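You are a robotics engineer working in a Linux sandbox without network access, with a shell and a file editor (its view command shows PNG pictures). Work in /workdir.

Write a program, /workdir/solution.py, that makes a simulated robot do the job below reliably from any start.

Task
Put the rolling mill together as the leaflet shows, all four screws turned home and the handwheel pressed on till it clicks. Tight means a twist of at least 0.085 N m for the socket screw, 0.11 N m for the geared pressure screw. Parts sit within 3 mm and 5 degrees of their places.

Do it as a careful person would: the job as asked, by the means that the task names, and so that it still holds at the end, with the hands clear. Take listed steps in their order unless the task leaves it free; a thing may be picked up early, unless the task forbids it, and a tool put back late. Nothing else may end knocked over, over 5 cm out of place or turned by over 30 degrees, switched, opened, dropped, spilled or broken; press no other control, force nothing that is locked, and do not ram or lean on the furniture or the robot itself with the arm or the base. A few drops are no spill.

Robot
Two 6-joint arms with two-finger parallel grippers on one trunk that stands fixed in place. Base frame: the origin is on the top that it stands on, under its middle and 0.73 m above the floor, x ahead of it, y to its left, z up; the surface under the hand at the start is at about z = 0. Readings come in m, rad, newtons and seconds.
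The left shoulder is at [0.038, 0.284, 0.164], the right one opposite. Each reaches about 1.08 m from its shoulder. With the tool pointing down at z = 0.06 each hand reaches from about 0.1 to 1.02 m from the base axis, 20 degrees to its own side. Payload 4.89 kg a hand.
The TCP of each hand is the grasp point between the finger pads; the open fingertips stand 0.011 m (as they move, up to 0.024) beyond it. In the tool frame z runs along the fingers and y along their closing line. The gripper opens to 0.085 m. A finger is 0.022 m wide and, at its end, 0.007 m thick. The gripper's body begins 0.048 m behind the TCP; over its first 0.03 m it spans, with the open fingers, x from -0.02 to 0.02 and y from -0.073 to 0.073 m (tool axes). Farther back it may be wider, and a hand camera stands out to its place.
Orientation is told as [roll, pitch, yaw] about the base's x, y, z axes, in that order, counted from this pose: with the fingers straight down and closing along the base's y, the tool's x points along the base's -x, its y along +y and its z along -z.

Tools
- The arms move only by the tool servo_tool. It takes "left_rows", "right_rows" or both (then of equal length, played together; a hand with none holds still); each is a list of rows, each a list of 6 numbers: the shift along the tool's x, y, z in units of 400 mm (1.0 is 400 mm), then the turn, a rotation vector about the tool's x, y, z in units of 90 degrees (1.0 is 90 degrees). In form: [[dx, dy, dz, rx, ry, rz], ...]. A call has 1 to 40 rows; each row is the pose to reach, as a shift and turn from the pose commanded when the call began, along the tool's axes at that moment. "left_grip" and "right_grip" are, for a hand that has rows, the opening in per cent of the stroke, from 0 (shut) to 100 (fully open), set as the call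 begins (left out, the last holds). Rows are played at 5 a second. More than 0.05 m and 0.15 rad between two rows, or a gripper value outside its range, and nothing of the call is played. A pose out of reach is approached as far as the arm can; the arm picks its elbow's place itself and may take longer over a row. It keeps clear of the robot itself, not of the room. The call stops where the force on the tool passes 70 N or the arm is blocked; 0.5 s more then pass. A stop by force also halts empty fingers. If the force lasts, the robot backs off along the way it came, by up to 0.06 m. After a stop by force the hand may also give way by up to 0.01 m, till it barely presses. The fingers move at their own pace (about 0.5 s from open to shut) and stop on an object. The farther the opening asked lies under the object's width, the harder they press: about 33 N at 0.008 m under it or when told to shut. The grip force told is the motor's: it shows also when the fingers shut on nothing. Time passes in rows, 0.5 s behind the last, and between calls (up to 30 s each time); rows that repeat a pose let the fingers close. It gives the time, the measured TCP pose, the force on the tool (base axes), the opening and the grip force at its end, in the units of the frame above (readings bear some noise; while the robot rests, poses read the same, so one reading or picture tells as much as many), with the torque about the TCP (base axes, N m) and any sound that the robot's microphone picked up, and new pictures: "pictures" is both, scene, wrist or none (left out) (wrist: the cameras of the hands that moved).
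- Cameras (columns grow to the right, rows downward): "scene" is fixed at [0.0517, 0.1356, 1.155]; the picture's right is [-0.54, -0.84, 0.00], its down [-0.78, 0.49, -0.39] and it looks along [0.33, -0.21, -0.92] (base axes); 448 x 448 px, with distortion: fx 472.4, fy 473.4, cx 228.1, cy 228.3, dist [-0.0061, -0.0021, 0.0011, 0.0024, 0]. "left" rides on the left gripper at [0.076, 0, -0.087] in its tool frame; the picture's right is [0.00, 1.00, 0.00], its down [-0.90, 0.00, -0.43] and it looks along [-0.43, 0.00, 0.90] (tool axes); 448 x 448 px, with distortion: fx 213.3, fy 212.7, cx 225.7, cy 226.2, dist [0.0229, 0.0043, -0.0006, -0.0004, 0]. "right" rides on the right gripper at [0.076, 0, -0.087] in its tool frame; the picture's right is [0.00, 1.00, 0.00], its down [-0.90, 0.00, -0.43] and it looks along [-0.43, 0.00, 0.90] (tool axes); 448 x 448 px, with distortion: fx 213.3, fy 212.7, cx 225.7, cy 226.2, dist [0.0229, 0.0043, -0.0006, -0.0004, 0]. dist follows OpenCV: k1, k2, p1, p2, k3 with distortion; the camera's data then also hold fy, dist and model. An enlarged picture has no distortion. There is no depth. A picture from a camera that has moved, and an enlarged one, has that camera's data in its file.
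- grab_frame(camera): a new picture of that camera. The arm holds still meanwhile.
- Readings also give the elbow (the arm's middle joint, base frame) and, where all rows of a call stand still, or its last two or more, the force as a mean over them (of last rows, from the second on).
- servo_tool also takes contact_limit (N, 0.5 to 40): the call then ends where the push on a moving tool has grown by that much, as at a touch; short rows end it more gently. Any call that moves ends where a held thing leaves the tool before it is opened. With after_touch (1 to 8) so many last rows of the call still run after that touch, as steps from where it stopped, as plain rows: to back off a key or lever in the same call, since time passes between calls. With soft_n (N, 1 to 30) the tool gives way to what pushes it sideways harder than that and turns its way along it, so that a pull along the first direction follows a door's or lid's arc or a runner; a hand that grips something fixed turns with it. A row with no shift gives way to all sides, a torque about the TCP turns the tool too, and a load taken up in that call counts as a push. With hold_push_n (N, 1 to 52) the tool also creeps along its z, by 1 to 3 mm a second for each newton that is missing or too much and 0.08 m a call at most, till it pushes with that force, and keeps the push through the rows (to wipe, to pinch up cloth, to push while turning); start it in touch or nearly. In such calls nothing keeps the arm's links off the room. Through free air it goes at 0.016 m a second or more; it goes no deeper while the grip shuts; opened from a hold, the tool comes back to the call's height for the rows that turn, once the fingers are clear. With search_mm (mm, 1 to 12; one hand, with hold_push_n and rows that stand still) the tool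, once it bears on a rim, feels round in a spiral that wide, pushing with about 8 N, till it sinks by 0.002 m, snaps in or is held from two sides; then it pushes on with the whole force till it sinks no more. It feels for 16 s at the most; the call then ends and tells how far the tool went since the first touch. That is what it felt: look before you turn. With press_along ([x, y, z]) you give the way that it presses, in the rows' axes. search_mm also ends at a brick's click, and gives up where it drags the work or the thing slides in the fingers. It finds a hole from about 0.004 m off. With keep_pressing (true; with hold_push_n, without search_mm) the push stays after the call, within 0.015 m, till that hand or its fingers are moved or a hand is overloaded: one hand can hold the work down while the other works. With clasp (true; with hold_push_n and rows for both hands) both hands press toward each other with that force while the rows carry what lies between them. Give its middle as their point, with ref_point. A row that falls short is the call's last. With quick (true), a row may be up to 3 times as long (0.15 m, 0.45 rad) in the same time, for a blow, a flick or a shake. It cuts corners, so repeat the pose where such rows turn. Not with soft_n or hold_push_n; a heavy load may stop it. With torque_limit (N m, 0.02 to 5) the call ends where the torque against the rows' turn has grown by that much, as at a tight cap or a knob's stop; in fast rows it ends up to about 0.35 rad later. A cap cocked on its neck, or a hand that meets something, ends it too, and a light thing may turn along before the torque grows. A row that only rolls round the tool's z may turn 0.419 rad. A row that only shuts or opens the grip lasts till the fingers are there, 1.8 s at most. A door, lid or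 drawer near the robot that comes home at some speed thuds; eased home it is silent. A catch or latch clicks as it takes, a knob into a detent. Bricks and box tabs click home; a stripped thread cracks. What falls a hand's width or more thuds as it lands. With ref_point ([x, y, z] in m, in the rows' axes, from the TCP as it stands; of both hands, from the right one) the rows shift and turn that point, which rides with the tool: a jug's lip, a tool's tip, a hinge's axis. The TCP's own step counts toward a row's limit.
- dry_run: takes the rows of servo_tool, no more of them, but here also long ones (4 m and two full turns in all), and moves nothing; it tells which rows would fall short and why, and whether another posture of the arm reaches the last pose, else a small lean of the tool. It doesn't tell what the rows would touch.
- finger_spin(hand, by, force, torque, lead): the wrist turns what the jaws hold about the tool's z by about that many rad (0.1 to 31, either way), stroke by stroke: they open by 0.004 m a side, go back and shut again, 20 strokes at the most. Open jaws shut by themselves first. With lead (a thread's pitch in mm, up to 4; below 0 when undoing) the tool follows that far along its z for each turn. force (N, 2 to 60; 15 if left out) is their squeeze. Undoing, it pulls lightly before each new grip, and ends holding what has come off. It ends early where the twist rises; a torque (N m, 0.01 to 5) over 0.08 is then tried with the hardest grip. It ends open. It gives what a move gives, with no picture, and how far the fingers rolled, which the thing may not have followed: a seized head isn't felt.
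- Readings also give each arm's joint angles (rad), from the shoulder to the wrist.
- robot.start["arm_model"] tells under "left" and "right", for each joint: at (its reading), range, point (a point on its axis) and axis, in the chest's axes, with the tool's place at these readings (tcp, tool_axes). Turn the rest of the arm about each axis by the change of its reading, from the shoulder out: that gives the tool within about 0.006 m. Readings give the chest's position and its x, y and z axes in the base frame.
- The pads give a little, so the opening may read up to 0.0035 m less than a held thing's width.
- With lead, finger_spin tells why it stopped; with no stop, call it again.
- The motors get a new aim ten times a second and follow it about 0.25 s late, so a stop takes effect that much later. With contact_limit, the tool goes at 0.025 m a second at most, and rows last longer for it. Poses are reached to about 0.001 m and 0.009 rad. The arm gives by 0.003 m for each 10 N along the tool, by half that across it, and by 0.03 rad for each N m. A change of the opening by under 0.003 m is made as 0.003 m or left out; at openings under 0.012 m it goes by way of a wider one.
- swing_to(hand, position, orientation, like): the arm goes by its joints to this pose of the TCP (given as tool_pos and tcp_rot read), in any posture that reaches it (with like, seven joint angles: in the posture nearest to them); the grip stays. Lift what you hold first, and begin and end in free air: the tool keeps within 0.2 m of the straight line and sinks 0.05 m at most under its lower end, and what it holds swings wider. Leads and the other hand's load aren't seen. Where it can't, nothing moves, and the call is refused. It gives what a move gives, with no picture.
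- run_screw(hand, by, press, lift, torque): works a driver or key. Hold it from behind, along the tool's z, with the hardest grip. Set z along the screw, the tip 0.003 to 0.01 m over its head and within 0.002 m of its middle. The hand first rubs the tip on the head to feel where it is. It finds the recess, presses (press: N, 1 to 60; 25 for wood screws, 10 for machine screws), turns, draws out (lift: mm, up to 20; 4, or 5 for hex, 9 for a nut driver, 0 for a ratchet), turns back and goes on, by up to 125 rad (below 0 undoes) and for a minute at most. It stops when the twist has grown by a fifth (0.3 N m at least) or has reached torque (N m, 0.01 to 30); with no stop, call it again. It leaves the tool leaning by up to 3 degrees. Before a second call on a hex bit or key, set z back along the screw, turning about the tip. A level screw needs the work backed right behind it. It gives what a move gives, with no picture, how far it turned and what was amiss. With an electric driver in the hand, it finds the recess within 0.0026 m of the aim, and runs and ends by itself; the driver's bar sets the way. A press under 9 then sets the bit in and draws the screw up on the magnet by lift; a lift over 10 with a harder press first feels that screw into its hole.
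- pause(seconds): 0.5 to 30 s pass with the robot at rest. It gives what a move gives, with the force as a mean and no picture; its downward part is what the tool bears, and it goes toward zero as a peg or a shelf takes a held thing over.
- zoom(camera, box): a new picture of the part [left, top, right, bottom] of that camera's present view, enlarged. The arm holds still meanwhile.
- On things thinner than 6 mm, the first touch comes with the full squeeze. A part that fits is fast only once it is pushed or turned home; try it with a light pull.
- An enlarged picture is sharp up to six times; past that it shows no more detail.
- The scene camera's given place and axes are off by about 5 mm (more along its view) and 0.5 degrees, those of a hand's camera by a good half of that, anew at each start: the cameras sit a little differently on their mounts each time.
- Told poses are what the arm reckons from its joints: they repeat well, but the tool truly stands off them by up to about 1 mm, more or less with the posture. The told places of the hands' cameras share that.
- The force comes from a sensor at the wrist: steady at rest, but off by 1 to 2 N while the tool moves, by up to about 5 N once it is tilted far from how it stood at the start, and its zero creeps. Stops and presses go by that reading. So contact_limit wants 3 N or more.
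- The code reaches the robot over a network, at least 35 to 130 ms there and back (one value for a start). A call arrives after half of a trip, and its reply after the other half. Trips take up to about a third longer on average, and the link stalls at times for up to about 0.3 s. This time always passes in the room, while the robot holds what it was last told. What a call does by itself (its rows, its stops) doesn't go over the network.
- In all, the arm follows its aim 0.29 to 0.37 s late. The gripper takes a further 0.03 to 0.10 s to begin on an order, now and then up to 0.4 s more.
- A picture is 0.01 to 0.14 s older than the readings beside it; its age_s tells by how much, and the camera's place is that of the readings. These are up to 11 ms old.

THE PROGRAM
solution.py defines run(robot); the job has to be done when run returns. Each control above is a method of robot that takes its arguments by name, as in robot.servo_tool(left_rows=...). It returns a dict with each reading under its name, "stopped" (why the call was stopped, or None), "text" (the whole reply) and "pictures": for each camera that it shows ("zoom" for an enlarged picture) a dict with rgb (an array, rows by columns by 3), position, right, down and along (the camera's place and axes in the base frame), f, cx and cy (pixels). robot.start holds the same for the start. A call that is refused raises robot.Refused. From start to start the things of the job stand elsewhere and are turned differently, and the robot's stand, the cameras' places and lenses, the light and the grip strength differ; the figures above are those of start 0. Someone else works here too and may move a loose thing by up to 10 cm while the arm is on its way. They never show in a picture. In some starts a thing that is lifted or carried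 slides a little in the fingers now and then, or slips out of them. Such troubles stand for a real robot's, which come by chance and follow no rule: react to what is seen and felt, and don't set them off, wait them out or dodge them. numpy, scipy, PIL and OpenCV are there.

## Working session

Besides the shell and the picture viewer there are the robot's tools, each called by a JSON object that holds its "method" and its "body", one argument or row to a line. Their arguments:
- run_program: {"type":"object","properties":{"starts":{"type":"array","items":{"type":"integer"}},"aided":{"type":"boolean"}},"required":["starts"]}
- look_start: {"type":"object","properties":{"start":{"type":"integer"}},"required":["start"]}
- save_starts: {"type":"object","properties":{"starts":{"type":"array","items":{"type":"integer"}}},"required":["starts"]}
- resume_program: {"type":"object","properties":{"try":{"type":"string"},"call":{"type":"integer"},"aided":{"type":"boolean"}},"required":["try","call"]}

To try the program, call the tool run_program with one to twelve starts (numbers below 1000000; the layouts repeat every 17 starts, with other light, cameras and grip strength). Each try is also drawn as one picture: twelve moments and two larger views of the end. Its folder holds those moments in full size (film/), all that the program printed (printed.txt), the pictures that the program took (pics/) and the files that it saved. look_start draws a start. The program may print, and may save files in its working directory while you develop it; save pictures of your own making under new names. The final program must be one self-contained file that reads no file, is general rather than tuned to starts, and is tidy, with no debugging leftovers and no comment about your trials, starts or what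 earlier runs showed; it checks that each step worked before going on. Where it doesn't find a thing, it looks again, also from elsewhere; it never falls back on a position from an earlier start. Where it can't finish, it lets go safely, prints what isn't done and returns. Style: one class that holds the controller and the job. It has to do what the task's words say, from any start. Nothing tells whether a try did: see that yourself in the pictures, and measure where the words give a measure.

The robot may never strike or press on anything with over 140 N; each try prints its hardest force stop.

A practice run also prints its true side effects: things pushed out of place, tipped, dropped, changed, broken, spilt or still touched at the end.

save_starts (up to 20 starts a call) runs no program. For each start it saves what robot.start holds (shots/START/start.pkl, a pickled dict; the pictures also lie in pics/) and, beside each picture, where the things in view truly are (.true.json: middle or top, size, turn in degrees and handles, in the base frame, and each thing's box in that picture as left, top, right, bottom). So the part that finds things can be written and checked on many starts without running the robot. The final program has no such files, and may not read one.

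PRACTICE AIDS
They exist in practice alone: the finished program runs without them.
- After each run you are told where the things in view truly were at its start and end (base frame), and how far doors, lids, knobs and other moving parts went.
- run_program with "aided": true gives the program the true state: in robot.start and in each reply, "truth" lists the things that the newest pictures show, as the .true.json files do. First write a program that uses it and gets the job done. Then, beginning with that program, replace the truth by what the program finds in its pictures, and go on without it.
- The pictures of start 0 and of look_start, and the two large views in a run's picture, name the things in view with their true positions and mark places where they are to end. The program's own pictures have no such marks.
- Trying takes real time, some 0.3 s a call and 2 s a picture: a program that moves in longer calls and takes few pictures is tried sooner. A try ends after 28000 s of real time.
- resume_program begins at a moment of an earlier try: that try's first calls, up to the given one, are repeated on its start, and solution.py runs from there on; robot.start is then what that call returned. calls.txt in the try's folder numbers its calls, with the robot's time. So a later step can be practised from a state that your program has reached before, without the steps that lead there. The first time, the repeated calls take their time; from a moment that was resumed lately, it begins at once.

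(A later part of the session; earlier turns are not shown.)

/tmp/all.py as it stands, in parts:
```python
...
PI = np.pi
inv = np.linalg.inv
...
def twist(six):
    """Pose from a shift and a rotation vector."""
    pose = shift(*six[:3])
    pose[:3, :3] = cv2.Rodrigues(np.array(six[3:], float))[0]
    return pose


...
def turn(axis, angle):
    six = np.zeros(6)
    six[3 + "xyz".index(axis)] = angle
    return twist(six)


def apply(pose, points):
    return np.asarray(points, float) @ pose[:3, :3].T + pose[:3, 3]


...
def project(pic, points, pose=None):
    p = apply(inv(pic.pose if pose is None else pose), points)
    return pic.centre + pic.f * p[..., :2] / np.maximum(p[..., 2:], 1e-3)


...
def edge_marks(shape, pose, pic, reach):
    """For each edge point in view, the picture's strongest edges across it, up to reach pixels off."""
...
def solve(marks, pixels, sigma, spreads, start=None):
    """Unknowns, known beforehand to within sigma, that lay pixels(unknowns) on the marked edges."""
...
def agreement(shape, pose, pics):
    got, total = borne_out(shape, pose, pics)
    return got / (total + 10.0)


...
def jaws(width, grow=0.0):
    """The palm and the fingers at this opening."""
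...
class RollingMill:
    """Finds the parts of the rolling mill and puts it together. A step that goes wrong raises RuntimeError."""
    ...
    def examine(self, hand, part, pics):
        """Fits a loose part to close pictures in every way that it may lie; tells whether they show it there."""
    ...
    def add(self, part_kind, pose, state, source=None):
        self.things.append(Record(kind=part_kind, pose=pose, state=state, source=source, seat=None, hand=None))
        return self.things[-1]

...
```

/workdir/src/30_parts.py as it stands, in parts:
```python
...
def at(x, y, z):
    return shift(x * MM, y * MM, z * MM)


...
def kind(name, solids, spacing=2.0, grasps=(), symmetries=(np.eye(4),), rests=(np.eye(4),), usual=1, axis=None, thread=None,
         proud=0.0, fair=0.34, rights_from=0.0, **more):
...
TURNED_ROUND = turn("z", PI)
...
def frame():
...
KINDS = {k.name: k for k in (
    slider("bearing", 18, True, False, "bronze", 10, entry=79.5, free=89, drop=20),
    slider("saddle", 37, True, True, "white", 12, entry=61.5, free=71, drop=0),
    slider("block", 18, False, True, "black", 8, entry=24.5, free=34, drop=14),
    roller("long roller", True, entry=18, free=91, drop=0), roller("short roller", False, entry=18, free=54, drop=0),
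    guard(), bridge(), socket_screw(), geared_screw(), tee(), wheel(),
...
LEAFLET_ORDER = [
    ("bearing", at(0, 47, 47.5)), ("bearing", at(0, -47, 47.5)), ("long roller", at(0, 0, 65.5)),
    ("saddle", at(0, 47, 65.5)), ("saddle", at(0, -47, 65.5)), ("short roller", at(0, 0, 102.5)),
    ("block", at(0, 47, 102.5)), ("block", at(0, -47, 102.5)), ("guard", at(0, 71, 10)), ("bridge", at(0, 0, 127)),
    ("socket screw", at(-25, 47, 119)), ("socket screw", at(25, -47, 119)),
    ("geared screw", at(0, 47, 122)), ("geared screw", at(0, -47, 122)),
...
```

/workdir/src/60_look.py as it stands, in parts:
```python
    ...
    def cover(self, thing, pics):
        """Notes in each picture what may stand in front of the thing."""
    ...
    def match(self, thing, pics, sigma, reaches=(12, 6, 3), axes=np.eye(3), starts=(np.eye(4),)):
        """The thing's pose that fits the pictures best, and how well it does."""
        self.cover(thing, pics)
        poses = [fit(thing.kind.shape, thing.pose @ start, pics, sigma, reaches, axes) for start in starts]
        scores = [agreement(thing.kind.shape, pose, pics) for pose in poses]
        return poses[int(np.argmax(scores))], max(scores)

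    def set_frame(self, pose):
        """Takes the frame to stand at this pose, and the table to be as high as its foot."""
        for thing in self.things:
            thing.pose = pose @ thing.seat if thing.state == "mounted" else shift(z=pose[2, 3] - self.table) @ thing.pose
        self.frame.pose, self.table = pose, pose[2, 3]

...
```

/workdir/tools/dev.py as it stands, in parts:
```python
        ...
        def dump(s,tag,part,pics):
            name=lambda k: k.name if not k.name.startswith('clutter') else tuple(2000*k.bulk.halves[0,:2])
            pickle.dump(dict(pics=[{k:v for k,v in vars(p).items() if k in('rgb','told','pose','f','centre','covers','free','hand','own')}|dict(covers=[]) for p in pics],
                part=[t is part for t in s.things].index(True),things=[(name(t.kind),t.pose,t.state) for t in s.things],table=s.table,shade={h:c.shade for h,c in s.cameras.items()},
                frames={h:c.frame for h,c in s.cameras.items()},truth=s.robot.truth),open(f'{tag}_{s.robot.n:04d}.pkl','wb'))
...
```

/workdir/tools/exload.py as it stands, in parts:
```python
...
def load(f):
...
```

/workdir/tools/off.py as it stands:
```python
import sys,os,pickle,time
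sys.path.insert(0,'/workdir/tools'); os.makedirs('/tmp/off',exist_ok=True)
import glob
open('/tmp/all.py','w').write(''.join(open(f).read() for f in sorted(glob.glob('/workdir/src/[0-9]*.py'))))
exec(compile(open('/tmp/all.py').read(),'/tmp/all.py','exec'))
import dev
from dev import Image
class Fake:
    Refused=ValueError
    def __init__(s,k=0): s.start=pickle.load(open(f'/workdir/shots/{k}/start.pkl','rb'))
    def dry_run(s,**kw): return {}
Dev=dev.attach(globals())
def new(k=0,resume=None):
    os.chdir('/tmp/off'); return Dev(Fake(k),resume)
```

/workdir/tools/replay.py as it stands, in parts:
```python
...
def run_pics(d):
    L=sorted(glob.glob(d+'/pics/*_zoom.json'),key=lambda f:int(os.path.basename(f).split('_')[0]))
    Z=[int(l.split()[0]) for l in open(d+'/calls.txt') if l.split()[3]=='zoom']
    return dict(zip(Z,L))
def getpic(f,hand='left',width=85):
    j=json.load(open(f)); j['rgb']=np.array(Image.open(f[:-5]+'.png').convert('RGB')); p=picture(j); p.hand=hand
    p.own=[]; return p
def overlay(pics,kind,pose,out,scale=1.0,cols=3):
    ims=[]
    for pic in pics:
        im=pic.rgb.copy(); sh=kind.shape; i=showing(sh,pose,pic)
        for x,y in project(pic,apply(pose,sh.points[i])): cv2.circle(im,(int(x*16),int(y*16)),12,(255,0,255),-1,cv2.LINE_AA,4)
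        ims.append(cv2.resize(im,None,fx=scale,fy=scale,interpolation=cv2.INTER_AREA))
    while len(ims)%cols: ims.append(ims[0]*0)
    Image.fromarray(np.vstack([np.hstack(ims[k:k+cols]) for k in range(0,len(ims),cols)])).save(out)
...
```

```bash
cd /workdir; cat src/70_handle.py src/80_job.py
```

```text
    # ------------------------------------------------------------ choosing a grasp

    def room_along(self, world, hand, path, width):
        """The least clearance at these poses, up to 8 mm; once it is too little, the rest is not looked at."""
        room = 0.008
        for tool in path:
            if room > 0.8 * MM:
                room = min(room, self.clearance(world, hand, tool, width, enough=0.008))
        return room

    def pickings(self, world, hand, part_kind, pose, grasp):
        """The best way to take a part at this pose with this grasp, or None."""
        now, pose, options = self.angles(hand), levelled(part_kind, pose), []
        for symmetry in part_kind.symmetries:
            tool = pose @ symmetry @ grasp.pose
            over_table = tool[2, 2] < -0.3 \
                and (gripper(grasp.width).points @ tool[2, :3]).min() + tool[2, 3] > self.table + 0.9 * MM
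            q = joints(hand, tool, 0.1) if over_table else None
            if q is not None and joints(hand, tool @ shift(z=-STAND_OFF), 0.1) is not None:
                cost = grasp.cost + 3 * (1 + tool[2, 2]) + 0.1 * np.abs(q - now).max() + 4 * max(0.0, q[2] - 2.45)
                options.append((cost, tool))
        best = None
        for cost, tool in sorted(options, key=lambda o: o[0]):
            if best and best.cost <= cost:
                break
            if any(apart(tool, bad) < 0.02 for bad in self.barred[hand]):
                continue
            shut = self.clearance(world, hand, tool, grasp.width, enough=0.008)
            path = [tool @ shift(z=-d) for d in (0.0, 0.015, 0.04, 0.07, STAND_OFF)] + [shift(z=0.04) @ tool]
            for spare in (20, 12, 7):
                opening = min(grasp.width + spare, 85)
                room = min(shut, self.room_along(world, hand, path, opening)) if shut > 0.8 * MM else shut
                total = cost + 0.03 * (20 - spare) + 3 * (1 - room / 0.008) ** 2
                if room > 0.8 * MM and (not best or total < best.cost):
                    best = Record(cost=total, hand=hand, grasp=grasp, tool=tool, opening=opening, put=None)
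                if room > 0.006:
                    break
        return best

    def placings(self, world, hand, part_kind, seat, grasp):
        """The best way to bring a part held with this grasp to its seat, or None."""
        best, way = None, self.way_in(part_kind)
        for symmetry in part_kind.symmetries:
            tool = self.frame.pose @ seat @ symmetry @ grasp.pose
            q = joints(hand, tool, 0.15)
            if tool[2, 2] > -0.2 or q is None:
                continue
            cost = 2 * (1 + tool[2, 2]) - tool[2, 0] + 0.05 * abs(q[5]) + 0.3 * abs(q[4] - PI / 2) \
                + 0.3 * max(0.0, q[3] - 2.5) + 4 * max(0.0, q[2] - 2.45)
            if best and best.cost <= cost:
                continue
            short, opening = self.lowest(world, hand, tool, way, grasp.width, part_kind), grasp.width + 7
            if short is None:
                continue
            path = [shift(*way * d * MM) @ tool for d in np.linspace(short, part_kind.free + 15, 5)]
            path += [path[-1] @ shift(z=-0.05)] + [path[0] @ shift(z=-d) for d in (0.03, 0.07) if part_kind.name == "wheel"]
            room = self.room_along(world, hand, path[1:], opening)
            cost += 0.05 * short + (1 - room / 0.008) ** 2
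            if room > 1.2 * MM and (not best or cost < best.cost):
                best = Record(cost=cost, tool=tool, short=short)
        return best

    def lowest(self, world, hand, tool, way, width, part_kind):
        """How many mm short of the seat the hand has to stop to keep clear of the mill, or None."""
        first = part_kind.proud if part_kind.thread else 0.0
        for short in np.arange(first, max(first, part_kind.drop) + 0.1, 1.0):
            pose = shift(*way * short * MM) @ tool
            if all(self.clearance(world, hand, pose, w, enough=0.003) > 1.5 * MM for w in (width, width + 7)):
                return short
        return None

    def way_in(self, part_kind):
        """The direction from a part's seat back to where it comes from."""
        return self.frame.pose[:3, :3] @ (-Y if part_kind.name == "wheel" else Z)

    def way_off(self, part):
        """The direction in which a part comes free: up, unless it is the wheel and hangs on its shaft."""
        x, y, z = apply(inv(self.frame.pose @ dict(LEAFLET_ORDER)["wheel"]), middle(part))
        return self.way_in(part.kind) if np.hypot(x, z) < 0.008 and abs(y) < 0.03 else Z

    def plan(self, part, seat, hands=HANDS, pose=None):
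        """The best hand and grasp that take the part straight to its seat, or None."""
        world, best = self.scenery(part), None
        for hand, grasp in itertools.product(hands, [g for g in part.kind.grasps if g.mounts]):
            pick = self.pickings(world, hand, part.kind, part.pose if pose is None else pose, grasp)
            if pick and (not best or pick.cost < best.cost):
                pick.place = self.placings(world, hand, part.kind, seat, grasp)
                if pick.place:
                    pick.cost += pick.place.cost + self.reluctance(hand)
                    best = pick if not best or pick.cost < best.cost else best
        return best

    def detour(self, part, seat, hands=HANDS, pose=None, below=9):
        """The best hand and grasp that set the part down on a free place from where it can be brought on, or None."""
        world, part_kind, spots = self.scenery(part), part.kind, self.free_spots(part)
        in_vain = set()
        for station in (station for station in stations(part_kind.name) if station.level < below):
            picks, options = [], []
            for hold, hand in itertools.product(station.holds, hands):
                if len(picks) == 8 or (id(hold.grasp), hand) in in_vain:
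                    continue
                if pick := self.pickings(world, hand, part_kind, part.pose if pose is None else pose, hold.grasp):
                    pick.cost += hold.cost - hold.grasp.cost + self.reluctance(hand)
                    pick.offset = hold.offset
                    picks.append(pick)
                else:
                    in_vain.add((id(hold.grasp), hand))
            picks.sort(key=lambda pick: pick.cost)
            for (rank, spot), yaw in itertools.product(enumerate(spots), np.arange(8) * PI / 4):
                there = turn("z", yaw) @ station.rest
                there = shift(*spot - apply(there, part_kind.centre) * [1, 1, 0]) @ there
                for pick in picks:
                    if put := self.pickings(world, pick.hand, part_kind, there @ pick.offset, pick.grasp):
                        options.append((pick.cost + put.cost + 0.3 * rank, there, pick, put))
                        break
            for _, there, pick, pick.put in sorted(options, key=lambda o: o[0])[:16 if pose is None else 4]:
                if seat is None or (self.detour(part, seat, HANDS, there, station.level) if station.level
                                    else self.plan(part, seat, pose=there)):
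                    return pick
        return None

    def choose(self, part, seat, hand=None):
        """How to take the part: straight to its seat if it has one and that can be done, by preference with this hand."""
        hands = [[hand], [OTHER[hand]]] if hand else [HANDS]
        ways = (way(part, seat, some) for way in (self.plan, self.detour)[seat is None:] for some in hands)
        return next(filter(None, ways), None)

    def free_spots(self, part, count=3):
        """Places on the bare table near the frame with room all round, the best first."""
        grid = np.array([(x, y, self.table) for x in np.arange(0.2, 0.62, 0.02)
                         for y in self.frame.pose[1, 3] + np.arange(-0.36, 0.37, 0.02)])
        world = self.scenery(part)
        room = np.min([distances(world, grid + h * Z).min(0) - spread for h, spread in ((0, 0), (0.12, 0.03))]
                      + [[cv2.pointPolygonTest(np.float32(self.outline), spot[:2], True) for spot in grid]], axis=0)
        merit = np.minimum(room - part.kind.radius, 0.06) - 0.05 * norm(grid - self.frame.pose[:3, 3], axis=1)
        spots = []
        for spot in grid[np.argsort(-merit)][:150]:
            if all(norm(spot - s) > 0.07 for s in spots):
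                spots.append(spot)
        return spots[:count]

    # ------------------------------------------------------------ taking and putting

    def take(self, part, seat):
        """Looks at the part from close by and grips it for its way to the seat; returns how, or None."""
        pics, chosen = [], self.choose(part, seat)
        for _ in range(10):
            hand = chosen.hand if chosen else pics[0].hand if pics else self.hand_for(middle(part))
            self.use(hand)
            pics = [pic for pic in pics if pic.hand == hand]
            over = [chosen.tool @ shift(z=-STAND_OFF)] if chosen else []
            if len(pics) > 1 and (not chosen or apart(self.tool(hand), over[0]) < 0.04):
                break
            if chosen and abs(self.width(hand) - chosen.opening) > 3:
                self.fingers(hand, chosen.opening)
            self.look_round(hand, part, pics, over)
            if chosen:
                if not self.travel(hand, chosen.tool @ shift(z=-STAND_OFF), [chosen.tool, shift(z=0.04) @ chosen.tool]):
                    self.barred[hand].append(chosen.tool)
                    chosen = self.choose(part, seat, hand)
                    continue
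                pics.append(self.close_up(hand, part))
            if not self.examine(hand, part, pics):
                part.state = "lost"
                self.doubts[hand] += 1
                raise RuntimeError(f"the {part.kind.name} is not where it was")
            chosen = self.choose(part, seat, hand)
        else:
            chosen = None
        if chosen:
            self.grip(part, chosen)
        return chosen

    def reach_round(self, part, chosen):
        """Lowers the open fingers round the part, stepping aside where they touch a neighbour; tells whether they got there."""
        hand, tool, world = chosen.hand, chosen.tool, self.scenery(part)
        self.glide(hand, tool @ shift(z=-0.06))
        for _ in range(3):
            if self.glide(hand, tool @ shift(z=-0.004), 6):
                self.glide(hand, tool, 6, 0.002)
                return True
            self.glide(hand, self.aims[hand] @ shift(z=-0.004))
            step = max((at(*1.2 * way) for way in (X, -X, Y, -Y)),
                       key=lambda s: self.clearance(world, hand, tool @ s @ shift(z=-0.007), chosen.opening, enough=0.006))
            tool = tool @ step
            self.glide(hand, self.aims[hand] @ step, 6)
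        return False

    def feel_ground(self, hand, tool, room):
        """Touches what should lie so far under the fingertips and comes back as high over it; returns the shift."""
        correction = np.eye(4)
        if room < 0.005:
            if not self.glide(hand, shift(z=-room - 0.004) @ tool, 3, 0.001):
                correction = shift(z=np.clip(self.tool(hand)[2, 3] + room - tool[2, 3], -3 * MM, MM))
            self.glide(hand, correction @ tool)
        return correction

    def grip(self, part, chosen):
        hand, tool, width = chosen.hand, chosen.tool, chosen.grasp.width
        if abs(self.width(hand) - chosen.opening) > 3:
            self.fingers(hand, chosen.opening)
        arrived, small = self.reach_round(part, chosen), part.kind.radius < 0.02
        if arrived and small:
            low = [tip for tip in apply(tool, gripper(chosen.opening).points) if tip[2] < self.table + 0.012]
            correction = self.feel_ground(hand, tool, min((tip[2] - self.support(tip) for tip in low), default=1.0))
            tool, part.pose = correction @ tool, correction @ part.pose
        if arrived:
            self.fingers(hand, 0)
        # A small part may swing round as the fingers shut, which does no harm if it is only to be set down again.
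        least = 3 if small and chosen.put else max(width - 4.5, 3)
        trouble = f"the fingers missed the {part.kind.name}"
        if arrived and least < self.width(hand) < width + 3:
            part.hand, slip, low = hand, untwist(inv(self.tool(hand)) @ tool) * [1, 0, 1, 0, 1, 0], self.aims[hand]
            self.held = Record(hand=hand, part=part, grasp=chosen.grasp, width=self.width(hand), nominal=inv(tool) @ part.pose,
                               grip=twist(slip) @ inv(tool) @ part.pose, taken=chosen)
            lifted = shift(*0.04 * self.way_off(part)) @ low
            if any(self.glide(hand, lifted, 24, 0.01) for _ in range(2)):
                return
            self.glide(hand, low)
            self.held, trouble = None, f"the {part.kind.name} is stuck"
        self.fingers(hand, chosen.opening)
        self.glide(hand, self.tool(hand) @ shift(z=-STAND_OFF))
        self.barred[hand].append(tool)
        raise RuntimeError(trouble)

    def let_go(self, width):
        hand, self.held = self.held.hand, None
        self.fingers(hand, width)

    def put_down(self, put):
        """Sets the held part down, with the tool where it would be to take it from there."""
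        hand, part = self.held.hand, self.held.part
        tool = put.tool @ self.held.nominal @ inv(self.held.grip)
        if not self.travel(hand, shift(z=0.04) @ tool, [tool]):
            raise RuntimeError(f"no way to put the {part.kind.name} down")
        if self.glide(hand, shift(z=0.003) @ tool, 5):
            self.glide(hand, shift(z=-0.002) @ tool, 3, 0.001)
        part.pose = put.tool @ self.held.nominal
        self.let_go(put.opening)
        self.glide(hand, self.aims[hand] @ shift(z=-0.06), stride=0.01)

    def ways_out(self, part):
        """Shifts along the table that bring a hemmed-in part further into the open, the best first."""
        world, centre, spot = self.scenery(part), middle(part), self.free_spots(part, 1)[0]
        column = [[*centre[:2], self.support(centre) + height] for height in (0.025, 0.07, 0.13)]

        def openness(move):
            room = np.minimum(distances(world, column + move).min(0), self.wall - centre[0] - move[0])
            return np.minimum(room, [0.025, 0.06, 0.09]).sum() - 0.15 * norm(centre + move - spot) - 0.05 * norm(move)

        def free(move):
            return gap(gather([(part.kind.bulk, shift(*move + 0.002 * Z) @ part.pose)]), world, 0.002)

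        moves = [apply(turn("z", angle), length * X) for angle in np.arange(16) * PI / 8 for length in (0.02, 0.04, 0.07)]
        least = min(free(0 * X), MM) - 0.6 * MM
        return [move for move in sorted(moves, key=openness, reverse=True) if openness(move) > openness(0 * X)
                and all(free(move * share) > least for share in np.linspace(0.1, 1, 7))]

    def touchings(self, hand, part):
        """Poses in which the shut fingertips lie on top of the part with a level edge, the most upright first."""
        world, bulk, found = self.scenery(part), gather([(part.kind.bulk, part.pose)]), []
        spread = (bulk.points - middle(part)) * [1, 1, 0]
        lengthwise = np.linalg.svd(spread, full_matrices=False)[2][0]
        tilts = [np.eye(4)] + [turn(axis, angle) for angle in (0.35, -0.35, 0.7, -0.7, 1.0, -1.0) for axis in "xy"]
        for tilt, yaw, share in itertools.product(tilts, np.arange(12) * PI / 6, (0, 0.6, -0.6)):
            tool = turn("z", yaw) @ DOWN @ tilt
            points = apply(tool, gripper(0).points)
            edge = points[points[:, 2] < points[:, 2].min() + 0.1 * MM].mean(0)
            target = middle(part) + share * (spread @ lengthwise).max() * lengthwise
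            tool = shift(*[*target[:2], bulk.points[:, 2].max() + MM] - edge) @ tool
            if joints(hand, tool, 0.15) is None or any(apart(tool, bad) < 0.02 for bad in self.barred[hand]):
                continue
            for _ in range(3):
                tool = shift(z=-gap(gather([(gripper(0), tool)]), bulk, 0.02)) @ tool
            room = self.room_along(world, hand, [tool, shift(z=0.01) @ tool] + [tool @ shift(z=-d) for d in (0.04, STAND_OFF)], 0)
            if room > 2 * MM and gap(gather([(gripper(0), tool)]), bulk, 0.02) < MM:
                found.append((2 * (1 + tool[2, 2]) + 0.5 * abs(share) + 2 * (1 - room / 0.008) ** 2, tool))
        return [tool for _, tool in sorted(found, key=lambda f: f[0])]

    def slide_out(self, part):
        """Drags a part that the fingers can't get round into the open with their tips; tells whether they could."""
        world, moves, first = self.scenery(part), self.ways_out(part), self.hand_for(middle(part))
        for hand in (first, OTHER[first]) if moves else ():
            self.use(hand)
            for move, tool in itertools.product(moves[:12], self.touchings(hand, part)[:12]):
                over, path = shift(z=0.006) @ tool, [shift(*move * share) @ tool for share in (0.3, 0.6, 1.0)]
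                if self.room_along(world, hand, path + [path[-1] @ shift(z=-0.05)], 0) < 2 * MM:
                    continue
                self.fingers(hand, 0)
                if self.travel(hand, over @ shift(z=-0.06), [over, path[-1]]):
                    self.barred[hand].append(tool)
                    touches = not (self.glide(hand, over, 4) and self.glide(hand, shift(z=-0.004) @ tool, 3, 0.001))
                    if touches and apart(self.tool(hand), tool) < 0.007:
                        self.glide(hand, shift(z=-1.5 * MM) @ self.aims[hand])
                        start = self.aims[hand]
                        self.glide(hand, shift(*move) @ start, 12, 0.004)
                        part.pose = shift(*(self.aims[hand] - start)[:3, 3] * [1, 1, 0]) @ part.pose
                    self.glide(hand, shift(z=0.006) @ self.aims[hand] @ shift(z=-0.05))
                    return True
        return False

    def dab(self, hand, above, inside):
        """Dabs the held part at its opening, a little further aside each time; the shift at which it went in, or None."""
        way = (above - inside)[:3, 3] / norm((above - inside)[:3, 3])
        forward = cross(above[:3, 1], way)
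        forward = forward / norm(forward) if norm(forward) > 0.3 else above[:3, 0]
        for along, across in DABS:
            aside = shift(*forward * along + cross(way, forward) * across)
            if not self.glide(hand, aside @ above, 6):
                break
            if self.glide(hand, aside @ inside, 4, 0.001):
                return aside
            self.glide(hand, aside @ above)
        return None

    def insert(self, part, seat, chosen):
        """Brings the held part to its seat, or as near to it as the fingers can."""
        hand, part_kind = chosen.hand, part.kind
        way = self.way_in(part_kind)
        place = self.placings(self.scenery(), hand, part_kind, seat, chosen.grasp)
        if place is None:
            raise RuntimeError(f"no room at the seat of the {part_kind.name}")
        part.seat = inv(self.frame.pose) @ place.tool @ self.held.nominal

        def tool_at(distance):
            return shift(*way * distance * MM) @ self.frame.pose @ part.seat @ inv(self.held.grip)

        def left():
            return (self.tool(hand) - tool_at(place.short))[:3, 3] @ way / MM

        if not self.travel(hand, tool_at(part_kind.free + 15), [tool_at(place.short)]):
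            raise RuntimeError(f"no way to the seat of the {part_kind.name}")
        for _ in range(3):
            self.aim(hand)
            if self.clearance(self.scenery(), hand, tool_at(place.short), self.held.width + 7, enough=0.003) < 0:
                raise RuntimeError(f"the {part_kind.name} has slid too far in the fingers")
            self.glide(hand, tool_at(part_kind.free + 8), 10)
            aside = self.dab(hand, tool_at(part_kind.entry + 2.5), tool_at(part_kind.entry - 5))
            if aside is not None and self.glide(hand, aside @ tool_at(place.short + min(3, left())), 8):
                touches = place.short == 0 or part_kind.drop == 0
                self.glide(hand, shift(*-way * (left() + 2.5 * touches) * MM) @ self.aims[hand], 5, 0.001)
            if left() < 2.5:
                return
            self.glide(hand, shift(*way * (part_kind.free + 15 - place.short - left()) * MM) @ self.aims[hand], 20)
        raise RuntimeError(f"the {part_kind.name} does not go in")

    # ------------------------------------------------------------ the job

    def fetch(self, name, seat):
        """Takes a part of this kind in a grasp that can bring it to the seat, by way of a free place if need be."""
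        plans = [(self.plan(part, seat), part) for part in self.named(name, "loose")]
        parts = [part for _, part in sorted(plans, key=lambda plan: plan[0].cost if plan[0] else 99)]
        for freeing, part in itertools.product((False, True), parts):
            for _ in range(5):
                chosen = self.take(part, seat)
                if chosen and chosen.put is None:
                    return part, chosen
                if chosen:
                    self.put_down(chosen.put)
                elif not (freeing and (self.clear_round(part, seat) or self.slide_out(part))):
                    break
        self.barred = {hand: [] for hand in HANDS}
        self.trim_clutter()
        raise RuntimeError(f"the fingers find no hold on the {name}")

    def clear_round(self, part, seat):
        """Moves a loose neighbour that keeps the fingers from the part to a free place; tells whether there was one."""
        near = [t for t in self.things if t is not part and t.state == "loose" and t.kind.name != "wheel"
                and norm(middle(t) - middle(part)) < t.kind.radius + 0.12]
        near.sort(key=lambda t: norm((middle(t) - middle(part))[:2]) - t.kind.radius)
        everything = self.things
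        for count, other in enumerate(near[:3], 1):
            self.things = [t for t in everything if not any(t is gone for gone in near[:count])]
            helps, self.things = self.choose(part, seat), everything
            if helps and (chosen := self.take(other, None)):
                self.put_down(chosen.put)
                return True
        return False

    def mount(self, name, seat):
        """Brings a part of this kind to the seat and lets go of it there."""
        part, chosen = self.fetch(name, seat)
        hand = chosen.hand
        self.insert(part, seat, chosen)
        self.let_go(self.held.width + 8.5)
        part.state, self.doubts["seat"] = "mounted", 0
        self.set_frame(self.frame.pose)
        away = -self.aims[hand][:3, 2] if name == "wheel" else Z
        self.glide(hand, shift(*away * 0.03) @ self.aims[hand], 10)
        self.glide(hand, shift(*away * 0.04) @ self.aims[hand])
        return part

    def on_seat(self, name, seat):
        """The part that is at this seat already and has not been found wanting there again and again, or None."""
        for part in self.named(name, "loose", "mounted") if self.doubts["seat"] < 2 else ():
            way, place = self.way_in(part.kind), self.frame.pose @ seat
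            off = middle(part) - apply(place, part.kind.centre)
            aside = off - way * np.clip(off @ way, 0, (part.kind.proud + 4) * MM)
            if norm(aside) < 0.004 and difference(part.kind, part.pose, shift(*off) @ place) < 0.025:
                if part.state == "loose":
                    part.state, part.seat, part.hand = "mounted", seat, self.hand_for(middle(part))
                return part
        return None

    def fasten(self, part):
        """Makes sure that a part sits on its seat, turning or pressing it home where it has to be."""
        name, proud = part.kind.name, part.kind.proud
        if not self.stands_within(part, 2.2 + 3 * (proud > 0) + proud + 6 * (name == "wheel")):
            part.state = "lost"
            self.doubts["seat"] += 1
            raise RuntimeError(f"the {name} is not on its seat")
        if part.kind.thread and not (self.drive(part) and self.stands_within(part, 2.2)):
            raise RuntimeError(f"the {name} is not turned home")
        if name == "wheel":
            self.press_wheel(part)
            if not (self.stands_within(part, 2.2) and self.clicked):
                raise RuntimeError("the wheel has not clicked on")
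        if name == "bridge":
            self.things = [t for t in self.things if t is not part]
            self.frame.kind = KINDS["bridged frame"]

    def recover(self):
        """After a mishap: lifts the hands clear and puts back what is held."""
        for hand in HANDS:
            self.aims[hand] = self.tool(hand)
            if self.tool(hand)[2, 3] < 0.25:
                self.glide(hand, shift(z=0.03) @ self.aims[hand], 15)
        if self.held:
            self.barred[self.held.hand].append(self.held.taken.tool)
            self.put_down(self.held.taken)

    def step(self, name, seat):
        """One step of the leaflet, tried again after a mishap."""
        trouble, self.clicked = None, False
        self.barred, self.doubts = {hand: [] for hand in HANDS}, collections.Counter()
        for _ in range(12):
            try:
                if trouble:
                    self.recover()
                for part in self.things:
                    if part.state == "lost" and (part.kind.name == name or part.hand):
                        self.search(part)
                return self.fasten(self.on_seat(name, seat) or self.mount(name, seat))
            except (RuntimeError, self.robot.Refused) as error:
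                self.report(error)
                if "not to be found" in str(error) and str(error) == str(trouble):
                    break
                trouble = error
        raise RuntimeError(str(trouble))

    def report(self, trouble):
        print("trying again:", trouble)

    def withdraw(self):
        """Lets go of what is still held, on whatever lies below it, and parks the hands."""
        if self.held:
            with contextlib.suppress(RuntimeError, self.robot.Refused):
                self.recover()
        if self.held:
            hand = self.held.hand
            with contextlib.suppress(RuntimeError):
                self.glide(hand, shift(z=self.table - self.tool(hand)[2, 3]) @ self.tool(hand), 4)
                self.let_go(self.held.width + 10)
            self.glide(hand, self.aims[hand] @ shift(z=-0.06), 10)
        for hand in HANDS:
            with contextlib.suppress(RuntimeError, self.robot.Refused):
                self.travel(hand, min(PARKING[hand], key=lambda place: apart(self.tool(hand), place)))

    def assemble(self):
        """The whole job, in the leaflet's order."""
        done = 0
        try:
            self.survey()
            for name, seat in LEAFLET_ORDER:
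                self.step(name, seat)
                print(f"The {name} is fitted.")
                done += 1
        except Exception as error:
            print(f"Stopped: {error}. Not fitted: {', '.join(name for name, _ in LEAFLET_ORDER[done:])}.")
        else:
            print("The rolling mill is put together.")
        self.withdraw()
```

```bash
cd /workdir; cat src/75_drive.py; grep -n "wheel" src/30_parts.py src/65_survey.py src/35_finding.py src/50_control.py; sed -n 1,400p runs/045_start104/printed.txt; awk '$1>=850 && $1<=935' runs/045_start104/calls.txt | cut -c1-140
```

```text
    # ------------------------------------------------------------ turning screws

    def stroke_range(self, hand, tool, width, screw):
        """The pose that begins the longest clear turn of the hand about the tool's z, and how long that is."""
        world, step, best = self.scenery(screw), 0.2, (0.0, None)
        poses = [tool @ turn("z", k * step) for k in range(64)]
        wrists = [joints(hand, pose, 0.25) for pose in poses]
        clear = [q is not None and self.clearance(world, hand, pose, width, enough=0.002) > 0.8 * MM
                 for pose, q in zip(poses[:32], wrists)]
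        for first in range(32):
            last = first
            while clear[first] and last - first < 25 and clear[(last + 1) % 32] and wrists[last + 1] is not None \
                    and abs(wrists[last + 1][5] - wrists[last][5]) < 2 * step:
                last += 1
            best = max(best, ((last - first) * step, poses[first]), key=lambda b: b[0])
        return best[1], best[0]

    def roll(self, hand, angle, step, start=None, **options):
        """Turns the hand about the tool's z; tells whether it got through without a stop."""
        count, start = int(abs(angle) / step) + 1, self.aims[hand] if start is None else start
        return self.play(hand, [start @ turn("z", angle * k / count) for k in range(count + 1)], **options)

    def height_over_seat(self, hand, part):
        """How many mm short of its seat a picture shows the part, and how well it shows it at all."""
        self.use(hand)
        pic = self.snap(hand, middle(part), max(0.05, part.kind.radius + 0.01))
        self.set_frame(self.match(self.frame, [pic], [0.001, 0.001, 0.001, 0, 0, 0], (6, 3))[0])
        way, pic = self.way_in(part.kind), self.portrait(hand, part, 0.008)
        along = inv(part.pose)[:3, :3] @ way
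        starts = [shift(*along * d * MM) @ spin for d in (0, 4, 9) for spin in phases(part.kind)]
        sigma = 0.0004 + 0.003 * np.abs(way)
        pose, score = self.match(part, [pic], [*sigma, 0.01, 0.01, 0.03], (12, 6, 3), starts=starts)
        if part.kind.thread and score < SURE:
            leaning, better = self.match(part, [pic], [0.001, 0.001, 0.003, 0.06, 0.06, 0.03], (24, 12, 6, 3), starts=starts)
            pose, score = (leaning, better) if better > score + 0.08 else (pose, score)
        return (apply(pose, part.kind.centre) - middle(part)) @ way / MM, score

    def stands_within(self, part, most):
        """Whether the part is seen at most so many mm short of its seat; in doubt it is looked at from more sides."""
        tools = []
        for _ in range(3):
            if tools:
                self.side_view(part.hand, part, tools)
            height, score = self.height_over_seat(part.hand, part)
            if height < most and score > part.kind.fair:
                return True
            tools.append(self.tool(part.hand))
        return False

    def drive(self, part):
        """Turns a screw that stands in its hole home with the fingers, stroke by stroke; tells whether it got tight."""
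        thread = part.kind.thread
        opening, aside = thread.width + 6, np.zeros(3)

        def over(height):
            point = apply(self.frame.pose @ part.seat, [0, 0, (thread.tips + fingertip(thread.width) + height) * MM])
            return upright(*point + aside)

        ranges = {hand: self.stroke_range(hand, over(0), opening, part) for hand in HANDS}
        hand = part.hand = max(HANDS, key=lambda h: ranges[h][1] + 1.5 * (h == part.hand))
        begin, span = ranges[hand]
        if span < 1:
            raise RuntimeError(f"no room to turn the {part.kind.name}")
        turned = inv(over(0)) @ begin
        self.use(hand)
        self.fingers(hand, opening)
        if not self.travel(hand, over(35) @ turned, [begin]):
            raise RuntimeError(f"no way to the {part.kind.name}")
        to_go = 2 * PI * np.clip(self.height_over_seat(hand, part)[0], 0, part.kind.proud + 2) / thread.pitch
        if not self.glide(hand, over(1.5) @ turned, 5):
            self.glide(hand, over(35) @ turned)
            raise RuntimeError(f"the fingers don't get round the {part.kind.name}")
        aside += self.feel_ground(hand, over(0) @ turned, (thread.tips - thread.floor) * MM)[:3, 3]
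        angle, binds, tight = 0.0, False, False
        while not tight and to_go > -25:
            self.roll(hand, -angle, 0.4, over(1.2 * (to_go > 14)) @ turned @ turn("z", angle))
            free, slack = self.force(hand), self.readings[hand + "_torque"][2]
            self.fingers(hand, 0)
            if abs(self.width(hand) - thread.width) > 3:
                to_go = -np.inf
            elif binds:
                tight, binds = self.tighten(hand, thread, slack, span), False
            else:
                through = self.roll(hand, span, 0.4 if to_go > span + 4 else 0.2, over(0) @ turned, torque_limit=0.1)
                binds = not through or self.readings[hand + "_torque"][2] > slack + 0.06
                # The screw draws the hand toward its axis.
                aside += through * (0.08 * MM * (self.force(hand) - free) * [1, 1, 0]).clip(-0.5 * MM, 0.5 * MM)
            angle = (heading(begin) - heading(self.aims[hand]) + 0.5) % (2 * PI) - 0.5
            to_go -= max(angle, 1.0)
            binds &= to_go < 7
            self.fingers(hand, opening)
        self.glide(hand, shift(z=0.045) @ self.aims[hand])
        return tight

    def tighten(self, hand, thread, slack, span):
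        """Turns a screw that has begun to bind on in small steps; tells whether it came to hold against the twist it needs."""
        def holds():
            return self.readings[hand + "_torque"][2] - slack > thread.twist

        for _ in range(min(int((span - thread.beyond) / 0.1), 10)):
            self.roll(hand, 0.1, 0.05)
            if holds():
                self.roll(hand, thread.beyond, 0.05)
                if holds():
                    return True
        return False

    def press_wheel(self, wheel):
        """Pushes the handwheel's hub along its shaft with the fingertips, one on either side of the shaft."""
        world, way = self.scenery(wheel), self.way_in(wheel.kind)
        for hand, lean, roll in itertools.product((wheel.hand, *HANDS), (0.8, 0.6, 0.45), (PI / 2, -PI / 2)):
            tool = self.frame.pose @ turn("x", lean) @ turn("z", roll) @ DOWN
            upper_edge = tool[:3, :3] @ [11 * np.sign(tool[2, 0]), 0, fingertip(14)]
            tool[:3, 3] = wheel.pose[:3, 3] + (6 * way - upper_edge) * MM
            start = shift(*way * 0.03) @ tool
            if min(self.clearance(world, hand, shift(*way * d) @ tool, 14) for d in (0.007, 0.03)) > 3 * MM:
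                self.use(hand)
                self.fingers(hand, 14)
                if self.travel(hand, start, [tool]):
                    self.glide(hand, shift(*-way * 0.003) @ tool, 4)
                    self.glide(hand, shift(*-way * 0.018) @ tool, 38, 0.001)
                    self.glide(hand, start)
                    wheel.hand = hand
                    return
        raise RuntimeError("no way to press the wheel")

src/30_parts.py:160:def wheel():
src/30_parts.py:167:    return kind("wheel", solids, 2.5, grasps, spins("y", 24), rests, axis="y", entry=21, free=21, drop=4, proud=4.0)
src/30_parts.py:220:    guard(), bridge(), socket_screw(), geared_screw(), tee(), wheel(),
src/30_parts.py:229:    ("tee", at(0, 0, 151)), ("wheel", at(0, -80, 65.5))]
src/65_survey.py:102:        self.enter("wheel", pics, 1, least - 0.12, hints=in_holder)
The bearing is fitted.
The bearing is fitted.
The long roller is fitted.
The saddle is fitted.
The saddle is fitted.
The short roller is fitted.
The block is fitted.
The block is fitted.
The guard is fitted.
The bridge is fitted.
The socket screw is fitted.
trying again: the socket screw is not where it was
The socket screw is fitted.
The geared screw is fitted.
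The geared screw is fitted.
The tee is fitted.
trying again: the wheel has not clicked on
trying again: the wheel is not on its seat
trying again: the fingers missed the wheel
trying again: the right arm was stopped on its way
trying again: the wheel slipped out
trying again: the wheel slipped out
trying again: the wheel slipped out
trying again: the wheel slipped out
trying again: the wheel slipped out
trying again: the right arm was stopped on its way
trying again: no way to put the wheel down
trying again: the wheel slipped out
Stopped: the wheel slipped out. Not fitted: wheel.
850 1281.2 s zoom
851 1281.7 s dry_run
852 1286.0 s servo_tool
853 1287.0 s servo_tool
854 1287.2 s dry_run
855 1291.4 s servo_tool
856 1292.7 s servo_tool
857 1292.8 s zoom
858 1292.9 s dry_run
859 1295.4 s servo_tool
860 1295.4 s zoom
861 1295.5 s dry_run
862 1299.0 s servo_tool
863 1299.1 s zoom
864 1299.2 s dry_run
865 1300.7 s servo_tool
866 1300.7 s zoom
867 1300.8 s dry_run
868 1304.1 s servo_tool
869 1304.2 s zoom
870 1304.3 s dry_run
871 1305.8 s servo_tool
872 1305.8 s zoom
873 1308.1 s servo_tool
874 1308.3 s dry_run
875 1311.0 s servo_tool
876 1311.0 s zoom
877 1311.1 s zoom
878 1311.2 s dry_run
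879 1314.7 s servo_tool
880 1314.8 s zoom
881 1314.9 s zoom
882 1319.0 s servo_tool
883 1321.9 s servo_tool
884 1323.0 s servo_tool
885 1324.0 s servo_tool
886 1326.3 s servo_tool
887 1326.4 s dry_run
888 1330.1 s servo_tool
889 1330.2 s zoom
890 1330.3 s zoom
891 1331.3 s servo_tool
892 1332.2 s servo_tool
893 1334.5 s servo_tool
894 1335.5 s servo_tool
895 1337.5 s servo_tool
896 1338.5 s servo_tool
897 1340.4 s servo_tool
898 1341.7 s servo_tool
899 1341.8 s zoom
900 1341.9 s zoom
901 1344.6 s servo_tool
902 1344.8 s dry_run
903 1348.4 s servo_tool
904 1348.5 s zoom
905 1348.6 s zoom
906 1348.7 s dry_run
907 1350.6 s servo_tool
908 1350.6 s zoom
909 1350.7 s zoom
910 1352.8 s servo_tool
911 1355.7 s servo_tool
912 1357.0 s servo_tool
913 1358.1 s servo_tool
914 1360.4 s servo_tool
915 1360.5 s dry_run
916 1364.8 s servo_tool
917 1368.5 s servo_tool
918 1368.6 s zoom
919 1369.5 s zoom
920 1370.6 s servo_tool
921 1371.5 s servo_tool
922 1373.8 s servo_tool
923 1374.9 s servo_tool
924 1376.6 s servo_tool
925 1376.6 s zoom
926 1377.6 s zoom
927 1378.8 s servo_tool
928 1379.7 s servo_tool
929 1382.0 s servo_tool
930 1383.2 s servo_tool
931 1384.9 s servo_tool
932 1385.0 s zoom
933 1386.0 s zoom
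934 1387.0 s servo_tool
935 1388.0 s servo_tool
```

```bash
cd /workdir; cat > tools/wheel104c.py <<'E'
exec(open('/workdir/tools/replay.py').read())
R=run_pics('/workdir/runs/045_start104'); W=KINDS['wheel']
D=pickle.load(open('/workdir/runs/041_start70/ex_0904.pkl','rb'))
print(len(R), sorted(R)[-60:])
cal=[getpic(R[c],'right') for c in (857,860,863,866,869,872)]
print([np.round(p.told[:3,3],3) for p in cal])
E
python tools/wheel104c.py; ls runs/045_start104; sed -n 155,170p src/30_parts.py; sed -n 85,110p src/65_survey.py
```

```text
430 [1197, 1200, 1203, 1206, 1209, 1210, 1213, 1214, 1218, 1219, 1222, 1223, 1235, 1236, 1237, 1238, 1239, 1240, 1243, 1244, 1245, 1246, 1247, 1248, 1251, 1252, 1255, 1256, 1259, 1260, 1263, 1264, 1268, 1269, 1273, 1274, 1286, 1287, 1288, 1289, 1290, 1291, 1294, 1295, 1296, 1297, 1298, 1299, 1302, 1303, 1306, 1307, 1310, 1311, 1314, 1317, 1321, 1322, 1325, 1326]
[array([ 0.43, -0.09,  0.36]), array([ 0.38, -0.22,  0.31]), array([ 0.35, -0.07,  0.36]), array([ 0.22, -0.07,  0.31]), array([0.38, 0.09, 0.31]), array([0.45, 0.05, 0.33])]
calls.txt
film
film.png
pics
printed.txt
solution.py
    grasps += grips(35 * Z, Y, -Z, 70, [6], range(-75, 76, 15), cost=1.5, asides=OFF_CENTRE)
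    rests = [np.eye(4), turn("y", np.radians(114)), UPSIDE_DOWN]
    return kind("tee", solids, 1.5, grasps, spins("z", 2), rests, entry=16, free=16, drop=0, rights_from=0.55)


def wheel():
    solids = [prism(circle(47, n=48), -6, 6, "black", ALONG_Y, [circle(37, n=48)]),
              rod(12, -6, 14, "black", ALONG_Y, holes=[circle(6, n=16)])]
    grasps = grips(42 * Z, Y, -Z, 12, [10], [0, -30, 30, -45, 45, -60, 60, -75, 75], True)
    for side, lean in itertools.product((Y, -Y), (-1, 1)):
        grasps += grips(42 * X, X, side, 10, [3.5], [45 * lean], True, 2.0, [7.5 * lean])
    rests = [np.eye(4), SIDE_ON, ALONG_Y]
    return kind("wheel", solids, 2.5, grasps, spins("y", 24), rests, axis="y", entry=21, free=21, drop=4, proud=4.0)


def frame():
    def take_stock(self, pics, least):
        """Finds the table, the things on it and the parts of the mill in the overviews."""
        self.things = []
        self.prepare(pics)
        no_paper = np.maximum(self.bare, on_plan(pics, lambda pic: pic.looks["wood"]))
        for pose in leaflet_places(on_plan(pics, lambda pic: 1) * (1 - 2 * no_paper)):
            sheet = self.add(KINDS["leaflet"], pose, "fixed")
            sheet.pose = self.match(sheet, pics, [0.005, 0.005, 0, 0, 0, 0.03], (8, 4))[0]
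        for name in ("frame", "board", "rest"):
            self.enter(name, pics, 1, least - 0.08, "fixed")
        rollers = self.enter("short roller", pics, 2, least, support=lambda point: self.table + 13 * MM)
        if len(rollers) == 2:
            min(rollers, key=lambda t: emptiness(pics, apply(t.pose, -77 * MM * Y))).kind = KINDS["long roller"]
        for name in ("bridge", "guard"):
            self.enter(name, pics, 1, least)
        self.note_clutter(pics)
        in_holder = [board.pose @ at(0, 0, 53) @ s for board in self.named("board") for s in spins("z", 2)]
        self.enter("wheel", pics, 1, least - 0.12, hints=in_holder)
        for name in ("geared screw", "bearing", "saddle", "tee", "block", "socket screw"):
            self.enter(name, pics, NEEDED[name], least)

    def note_clutter(self, pics):
        known = [(t.kind.solids, t.pose) for t in self.things]
        in_view = on_plan(pics, lambda pic: 1 - silhouette(known, pic))
        on_table = cv2.fillConvexPoly(np.zeros_like(in_view), np.int32((self.outline - PLAN_CORNER) / CELL), 1.0)
        for pose, size in clutter_places(in_view * on_table * (1 - self.bare)):
```

```bash
cd /workdir; cat > tools/wheel104c.py <<'E'
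exec(open('/workdir/tools/replay.py').read())
R=run_pics('/workdir/runs/045_start104'); W=KINDS['wheel']
D=pickle.load(open('/workdir/runs/041_start70/ex_0904.pkl','rb'))
Z=sorted(R)
# which early zooms were the left calibration?
for c in Z[:70]:
    p=getpic(R[c]); print(c,np.round(p.told[:3,3],3),round(p.f))
E
python tools/wheel104c.py | awk 'NR>30'
```

```text
47 [0.42 0.2  0.54] 701
48 [0.42 0.2  0.54] 687
49 [0.42 0.2  0.54] 699
50 [0.42 0.2  0.54] 686
51 [0.42 0.2  0.54] 684
52 [0.42 0.2  0.54] 685
55 [0.22 0.22 0.54] 701
56 [0.22 0.22 0.54] 687
57 [0.22 0.22 0.54] 699
58 [0.22 0.22 0.54] 686
59 [0.22 0.22 0.54] 684
60 [0.22 0.22 0.54] 685
63 [0.34 0.35 0.54] 701
64 [0.34 0.35 0.54] 687
65 [0.34 0.35 0.54] 699
66 [0.34 0.35 0.54] 686
67 [0.34 0.35 0.54] 684
68 [0.34 0.35 0.54] 685
71 [0.17 0.05 0.54] 701
72 [0.17 0.05 0.54] 687
73 [0.17 0.05 0.54] 699
74 [0.17 0.05 0.54] 686
75 [0.17 0.05 0.54] 684
76 [0.17 0.05 0.54] 685
79 [0.47 0.05 0.54] 701
80 [0.47 0.05 0.54] 687
81 [0.47 0.05 0.54] 699
82 [0.47 0.05 0.54] 686
83 [0.47 0.05 0.54] 684
84 [0.47 0.05 0.54] 685
89 [ 0.32 -0.25  0.54] 701
90 [ 0.32 -0.25  0.54] 687
91 [ 0.32 -0.25  0.54] 699
92 [ 0.32 -0.25  0.54] 686
93 [ 0.32 -0.25  0.54] 684
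94 [ 0.32 -0.25  0.54] 685
97 [ 0.47 -0.38  0.54] 701
98 [ 0.47 -0.38  0.54] 687
99 [ 0.47 -0.38  0.54] 699
100 [ 0.47 -0.38  0.54] 686
```

```bash
cd /workdir; cat > tools/wheel104c.py <<'E'
exec(open('/workdir/tools/replay.py').read())
R=run_pics('/workdir/runs/045_start104'); W=KINDS['wheel']
D=pickle.load(open('/workdir/runs/041_start70/ex_0904.pkl','rb'))
def world():
    m=RollingMill(Fake(0)); m.table=0.0
    m.frame=m.add(KINDS['bridged frame'],at(378,-80,0),'fixed'); m.cameras['right'].shade=D['shade']['right']
    for name,seat in LEAFLET_ORDER[:13]:
        if name=='bridge': continue
        t=m.add(KINDS[name],m.frame.pose@seat,'mounted'); t.seat=seat
    return m
m=world(); print([t.kind.name for t in m.things])
pics=[getpic(R[c],'right') for c in (857,860,863,866,869,872)]
for p in pics: p.own=[(jaws(85,2.0),p.told@inv(m.cameras['right'].mount))]; p.pose=p.told
shape=m.frame.kind.shape; start,x=m.frame.pose.copy(),np.zeros(12)
sigma = np.array([0.005, 0.005, 0.00015, 0.003, 0.003, 0.03] + [0.003] * 3 + [0.006] * 3)
for reach in (20,12,6,3,3):
    m.cover(m.frame,pics)
    marks=list(filter(None,(edge_marks(shape,m.frame.pose,pic,reach) for pic in pics)))
    x=solve(marks,lambda v:[project(k.pic,apply(start@twist(v[:6]),shape.points[k.seen]),k.pic.told@twist(v[6:])) for k in marks],sigma,np.geomspace(reach/1.7,max(reach/4,0.9),6),x)
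    m.set_frame(start@twist(x[:6]))
    for p in pics: p.pose=p.told@twist(x[6:])
    print(reach,x[:6]*U,x[6:]*U,[round(agreement(shape,m.frame.pose,[p]),2) for p in pics])
overlay(pics,m.frame.kind,m.frame.pose,'/tmp/cal.png',1.0)
err=twist(x[6:]); fp=m.frame.pose
pickle.dump((err,fp),open('/tmp/cal104.pkl','wb'))
new_hub=hub_shows
for mode in (0,1):
  for flip in (0,1):
    for dx,dy in ((0,0),(3,3),(-3,-3),(0,6),(0,-6)):
        hub_shows=new_hub if mode else (lambda p,q:0)
        m=world(); m.set_frame(fp)
        pics=[getpic(R[c],'right') for c in (905,909)]; wide=[getpic(R[c],'right') for c in (904,908)]
        for p in pics+wide: p.own=[(jaws(32,2.0),p.told@inv(m.cameras['right'].mount))]; p.pose=p.told@err
        board=m.add(KINDS['board'],at(436,-274,0)@turn('z',np.radians(-4.5)),'fixed')
        part=m.add(W,at(dx,dy,0)@board.pose@at(0,0,53)@turn('z',PI*flip),'loose')
        for w in wide:
            for other in (board,):
                pose,score=m.match(other,[w],[0.005,0.005,0,0,0,0.05],(12,6,3)); 
                if score>other.kind.fair: other.pose=pose
        ok=m.examine('right',part,pics); print(mode,flip,dx,dy,ok,int(np.sign(part.pose[1,1])),np.round(part.pose[:3,3]*1000,1),round(new_hub(part.pose,pics),1),round(new_hub(part.pose@TURNED_ROUND,pics),1))
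E
time python tools/wheel104c.py
```

```text
['bridged frame', 'bearing', 'bearing', 'long roller', 'saddle', 'saddle', 'short roller', 'block', 'block', 'guard', 'socket screw', 'socket screw', 'geared screw']
20 [-0.98  0.55  0.01  0.01 -0.03  0.03] [ 0.65 -0.65 -1.97  0.2   0.18  0.12] [np.float64(0.39), np.float64(0.39), np.float64(0.45), np.float64(0.49), np.float64(0.55), np.float64(0.5)]
12 [-1.16  0.77  0.02 -0.   -0.08  0.13] [ 0.48 -1.03 -2.54  0.15  0.23  0.09] [np.float64(0.49), np.float64(0.43), np.float64(0.46), np.float64(0.52), np.float64(0.61), np.float64(0.59)]
6 [-1.34  0.93  0.03  0.03 -0.    0.28] [ 0.06 -1.3  -2.67  0.09  0.36  0.01] [np.float64(0.49), np.float64(0.42), np.float64(0.48), np.float64(0.55), np.float64(0.63), np.float64(0.61)]
3 [-1.42  1.15  0.12  0.11  0.03  0.29] [-0.1  -1.94 -2.67 -0.07  0.39  0.03] [np.float64(0.5), np.float64(0.43), np.float64(0.53), np.float64(0.57), np.float64(0.62), np.float64(0.62)]
3 [-1.47  1.15  0.09  0.11  0.04  0.27] [-0.03 -2.02 -2.64 -0.08  0.37  0.04] [np.float64(0.5), np.float64(0.42), np.float64(0.53), np.float64(0.57), np.float64(0.62), np.float64(0.62)]
0 0 0 0 True 1 [ 433.9 -272.9   53.1] 7.3 -7.9
0 0 3 3 True 1 [ 433.9 -272.9   53.1] 7.2 -7.9
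0 0 -3 -3 True 1 [ 433.9 -272.9   53.1] 7.4 -7.9
0 0 0 6 True 1 [ 433.9 -272.9   53.1] 7.3 -7.9
0 0 0 -6 True -1 [ 433.5 -272.9   53.1] -7.7 7.6
0 1 0 0 True 1 [ 433.9 -272.9   53.1] 7.1 -7.8
0 1 3 3 True 1 [ 433.9 -272.9   53.1] 7.4 -7.8
0 1 -3 -3 True 1 [ 433.9 -272.9   53.1] 7.3 -8.0
0 1 0 6 True 1 [ 433.9 -272.9   53.1] 7.4 -7.8
0 1 0 -6 True -1 [ 441.8 -272.6   62.7] -6.7 -5.2
1 0 0 0 True 1 [ 433.9 -272.9   53.1] 7.3 -7.9
1 0 3 3 True 1 [ 433.9 -272.9   53.1] 7.2 -7.9
1 0 -3 -3 True 1 [ 433.9 -272.9   53.1] 7.4 -7.9
1 0 0 6 True 1 [ 433.9 -272.9   53.1] 7.3 -7.9
1 0 0 -6 True 1 [ 433.9 -272.9   53.1] 7.2 -8.0
1 1 0 0 True 1 [ 433.9 -272.9   53.1] 7.1 -7.8
1 1 3 3 True 1 [ 433.9 -272.9   53.1] 7.4 -7.8
1 1 -3 -3 True 1 [ 433.9 -272.9   53.1] 7.3 -8.0
1 1 0 6 True 1 [ 433.9 -272.9   53.1] 7.4 -7.8
1 1 0 -6 True 1 [ 441.8 -272.6   62.5] -5.2 -6.5
real	0m14.552s
user	0m14.643s
sys	0m0.104s
```

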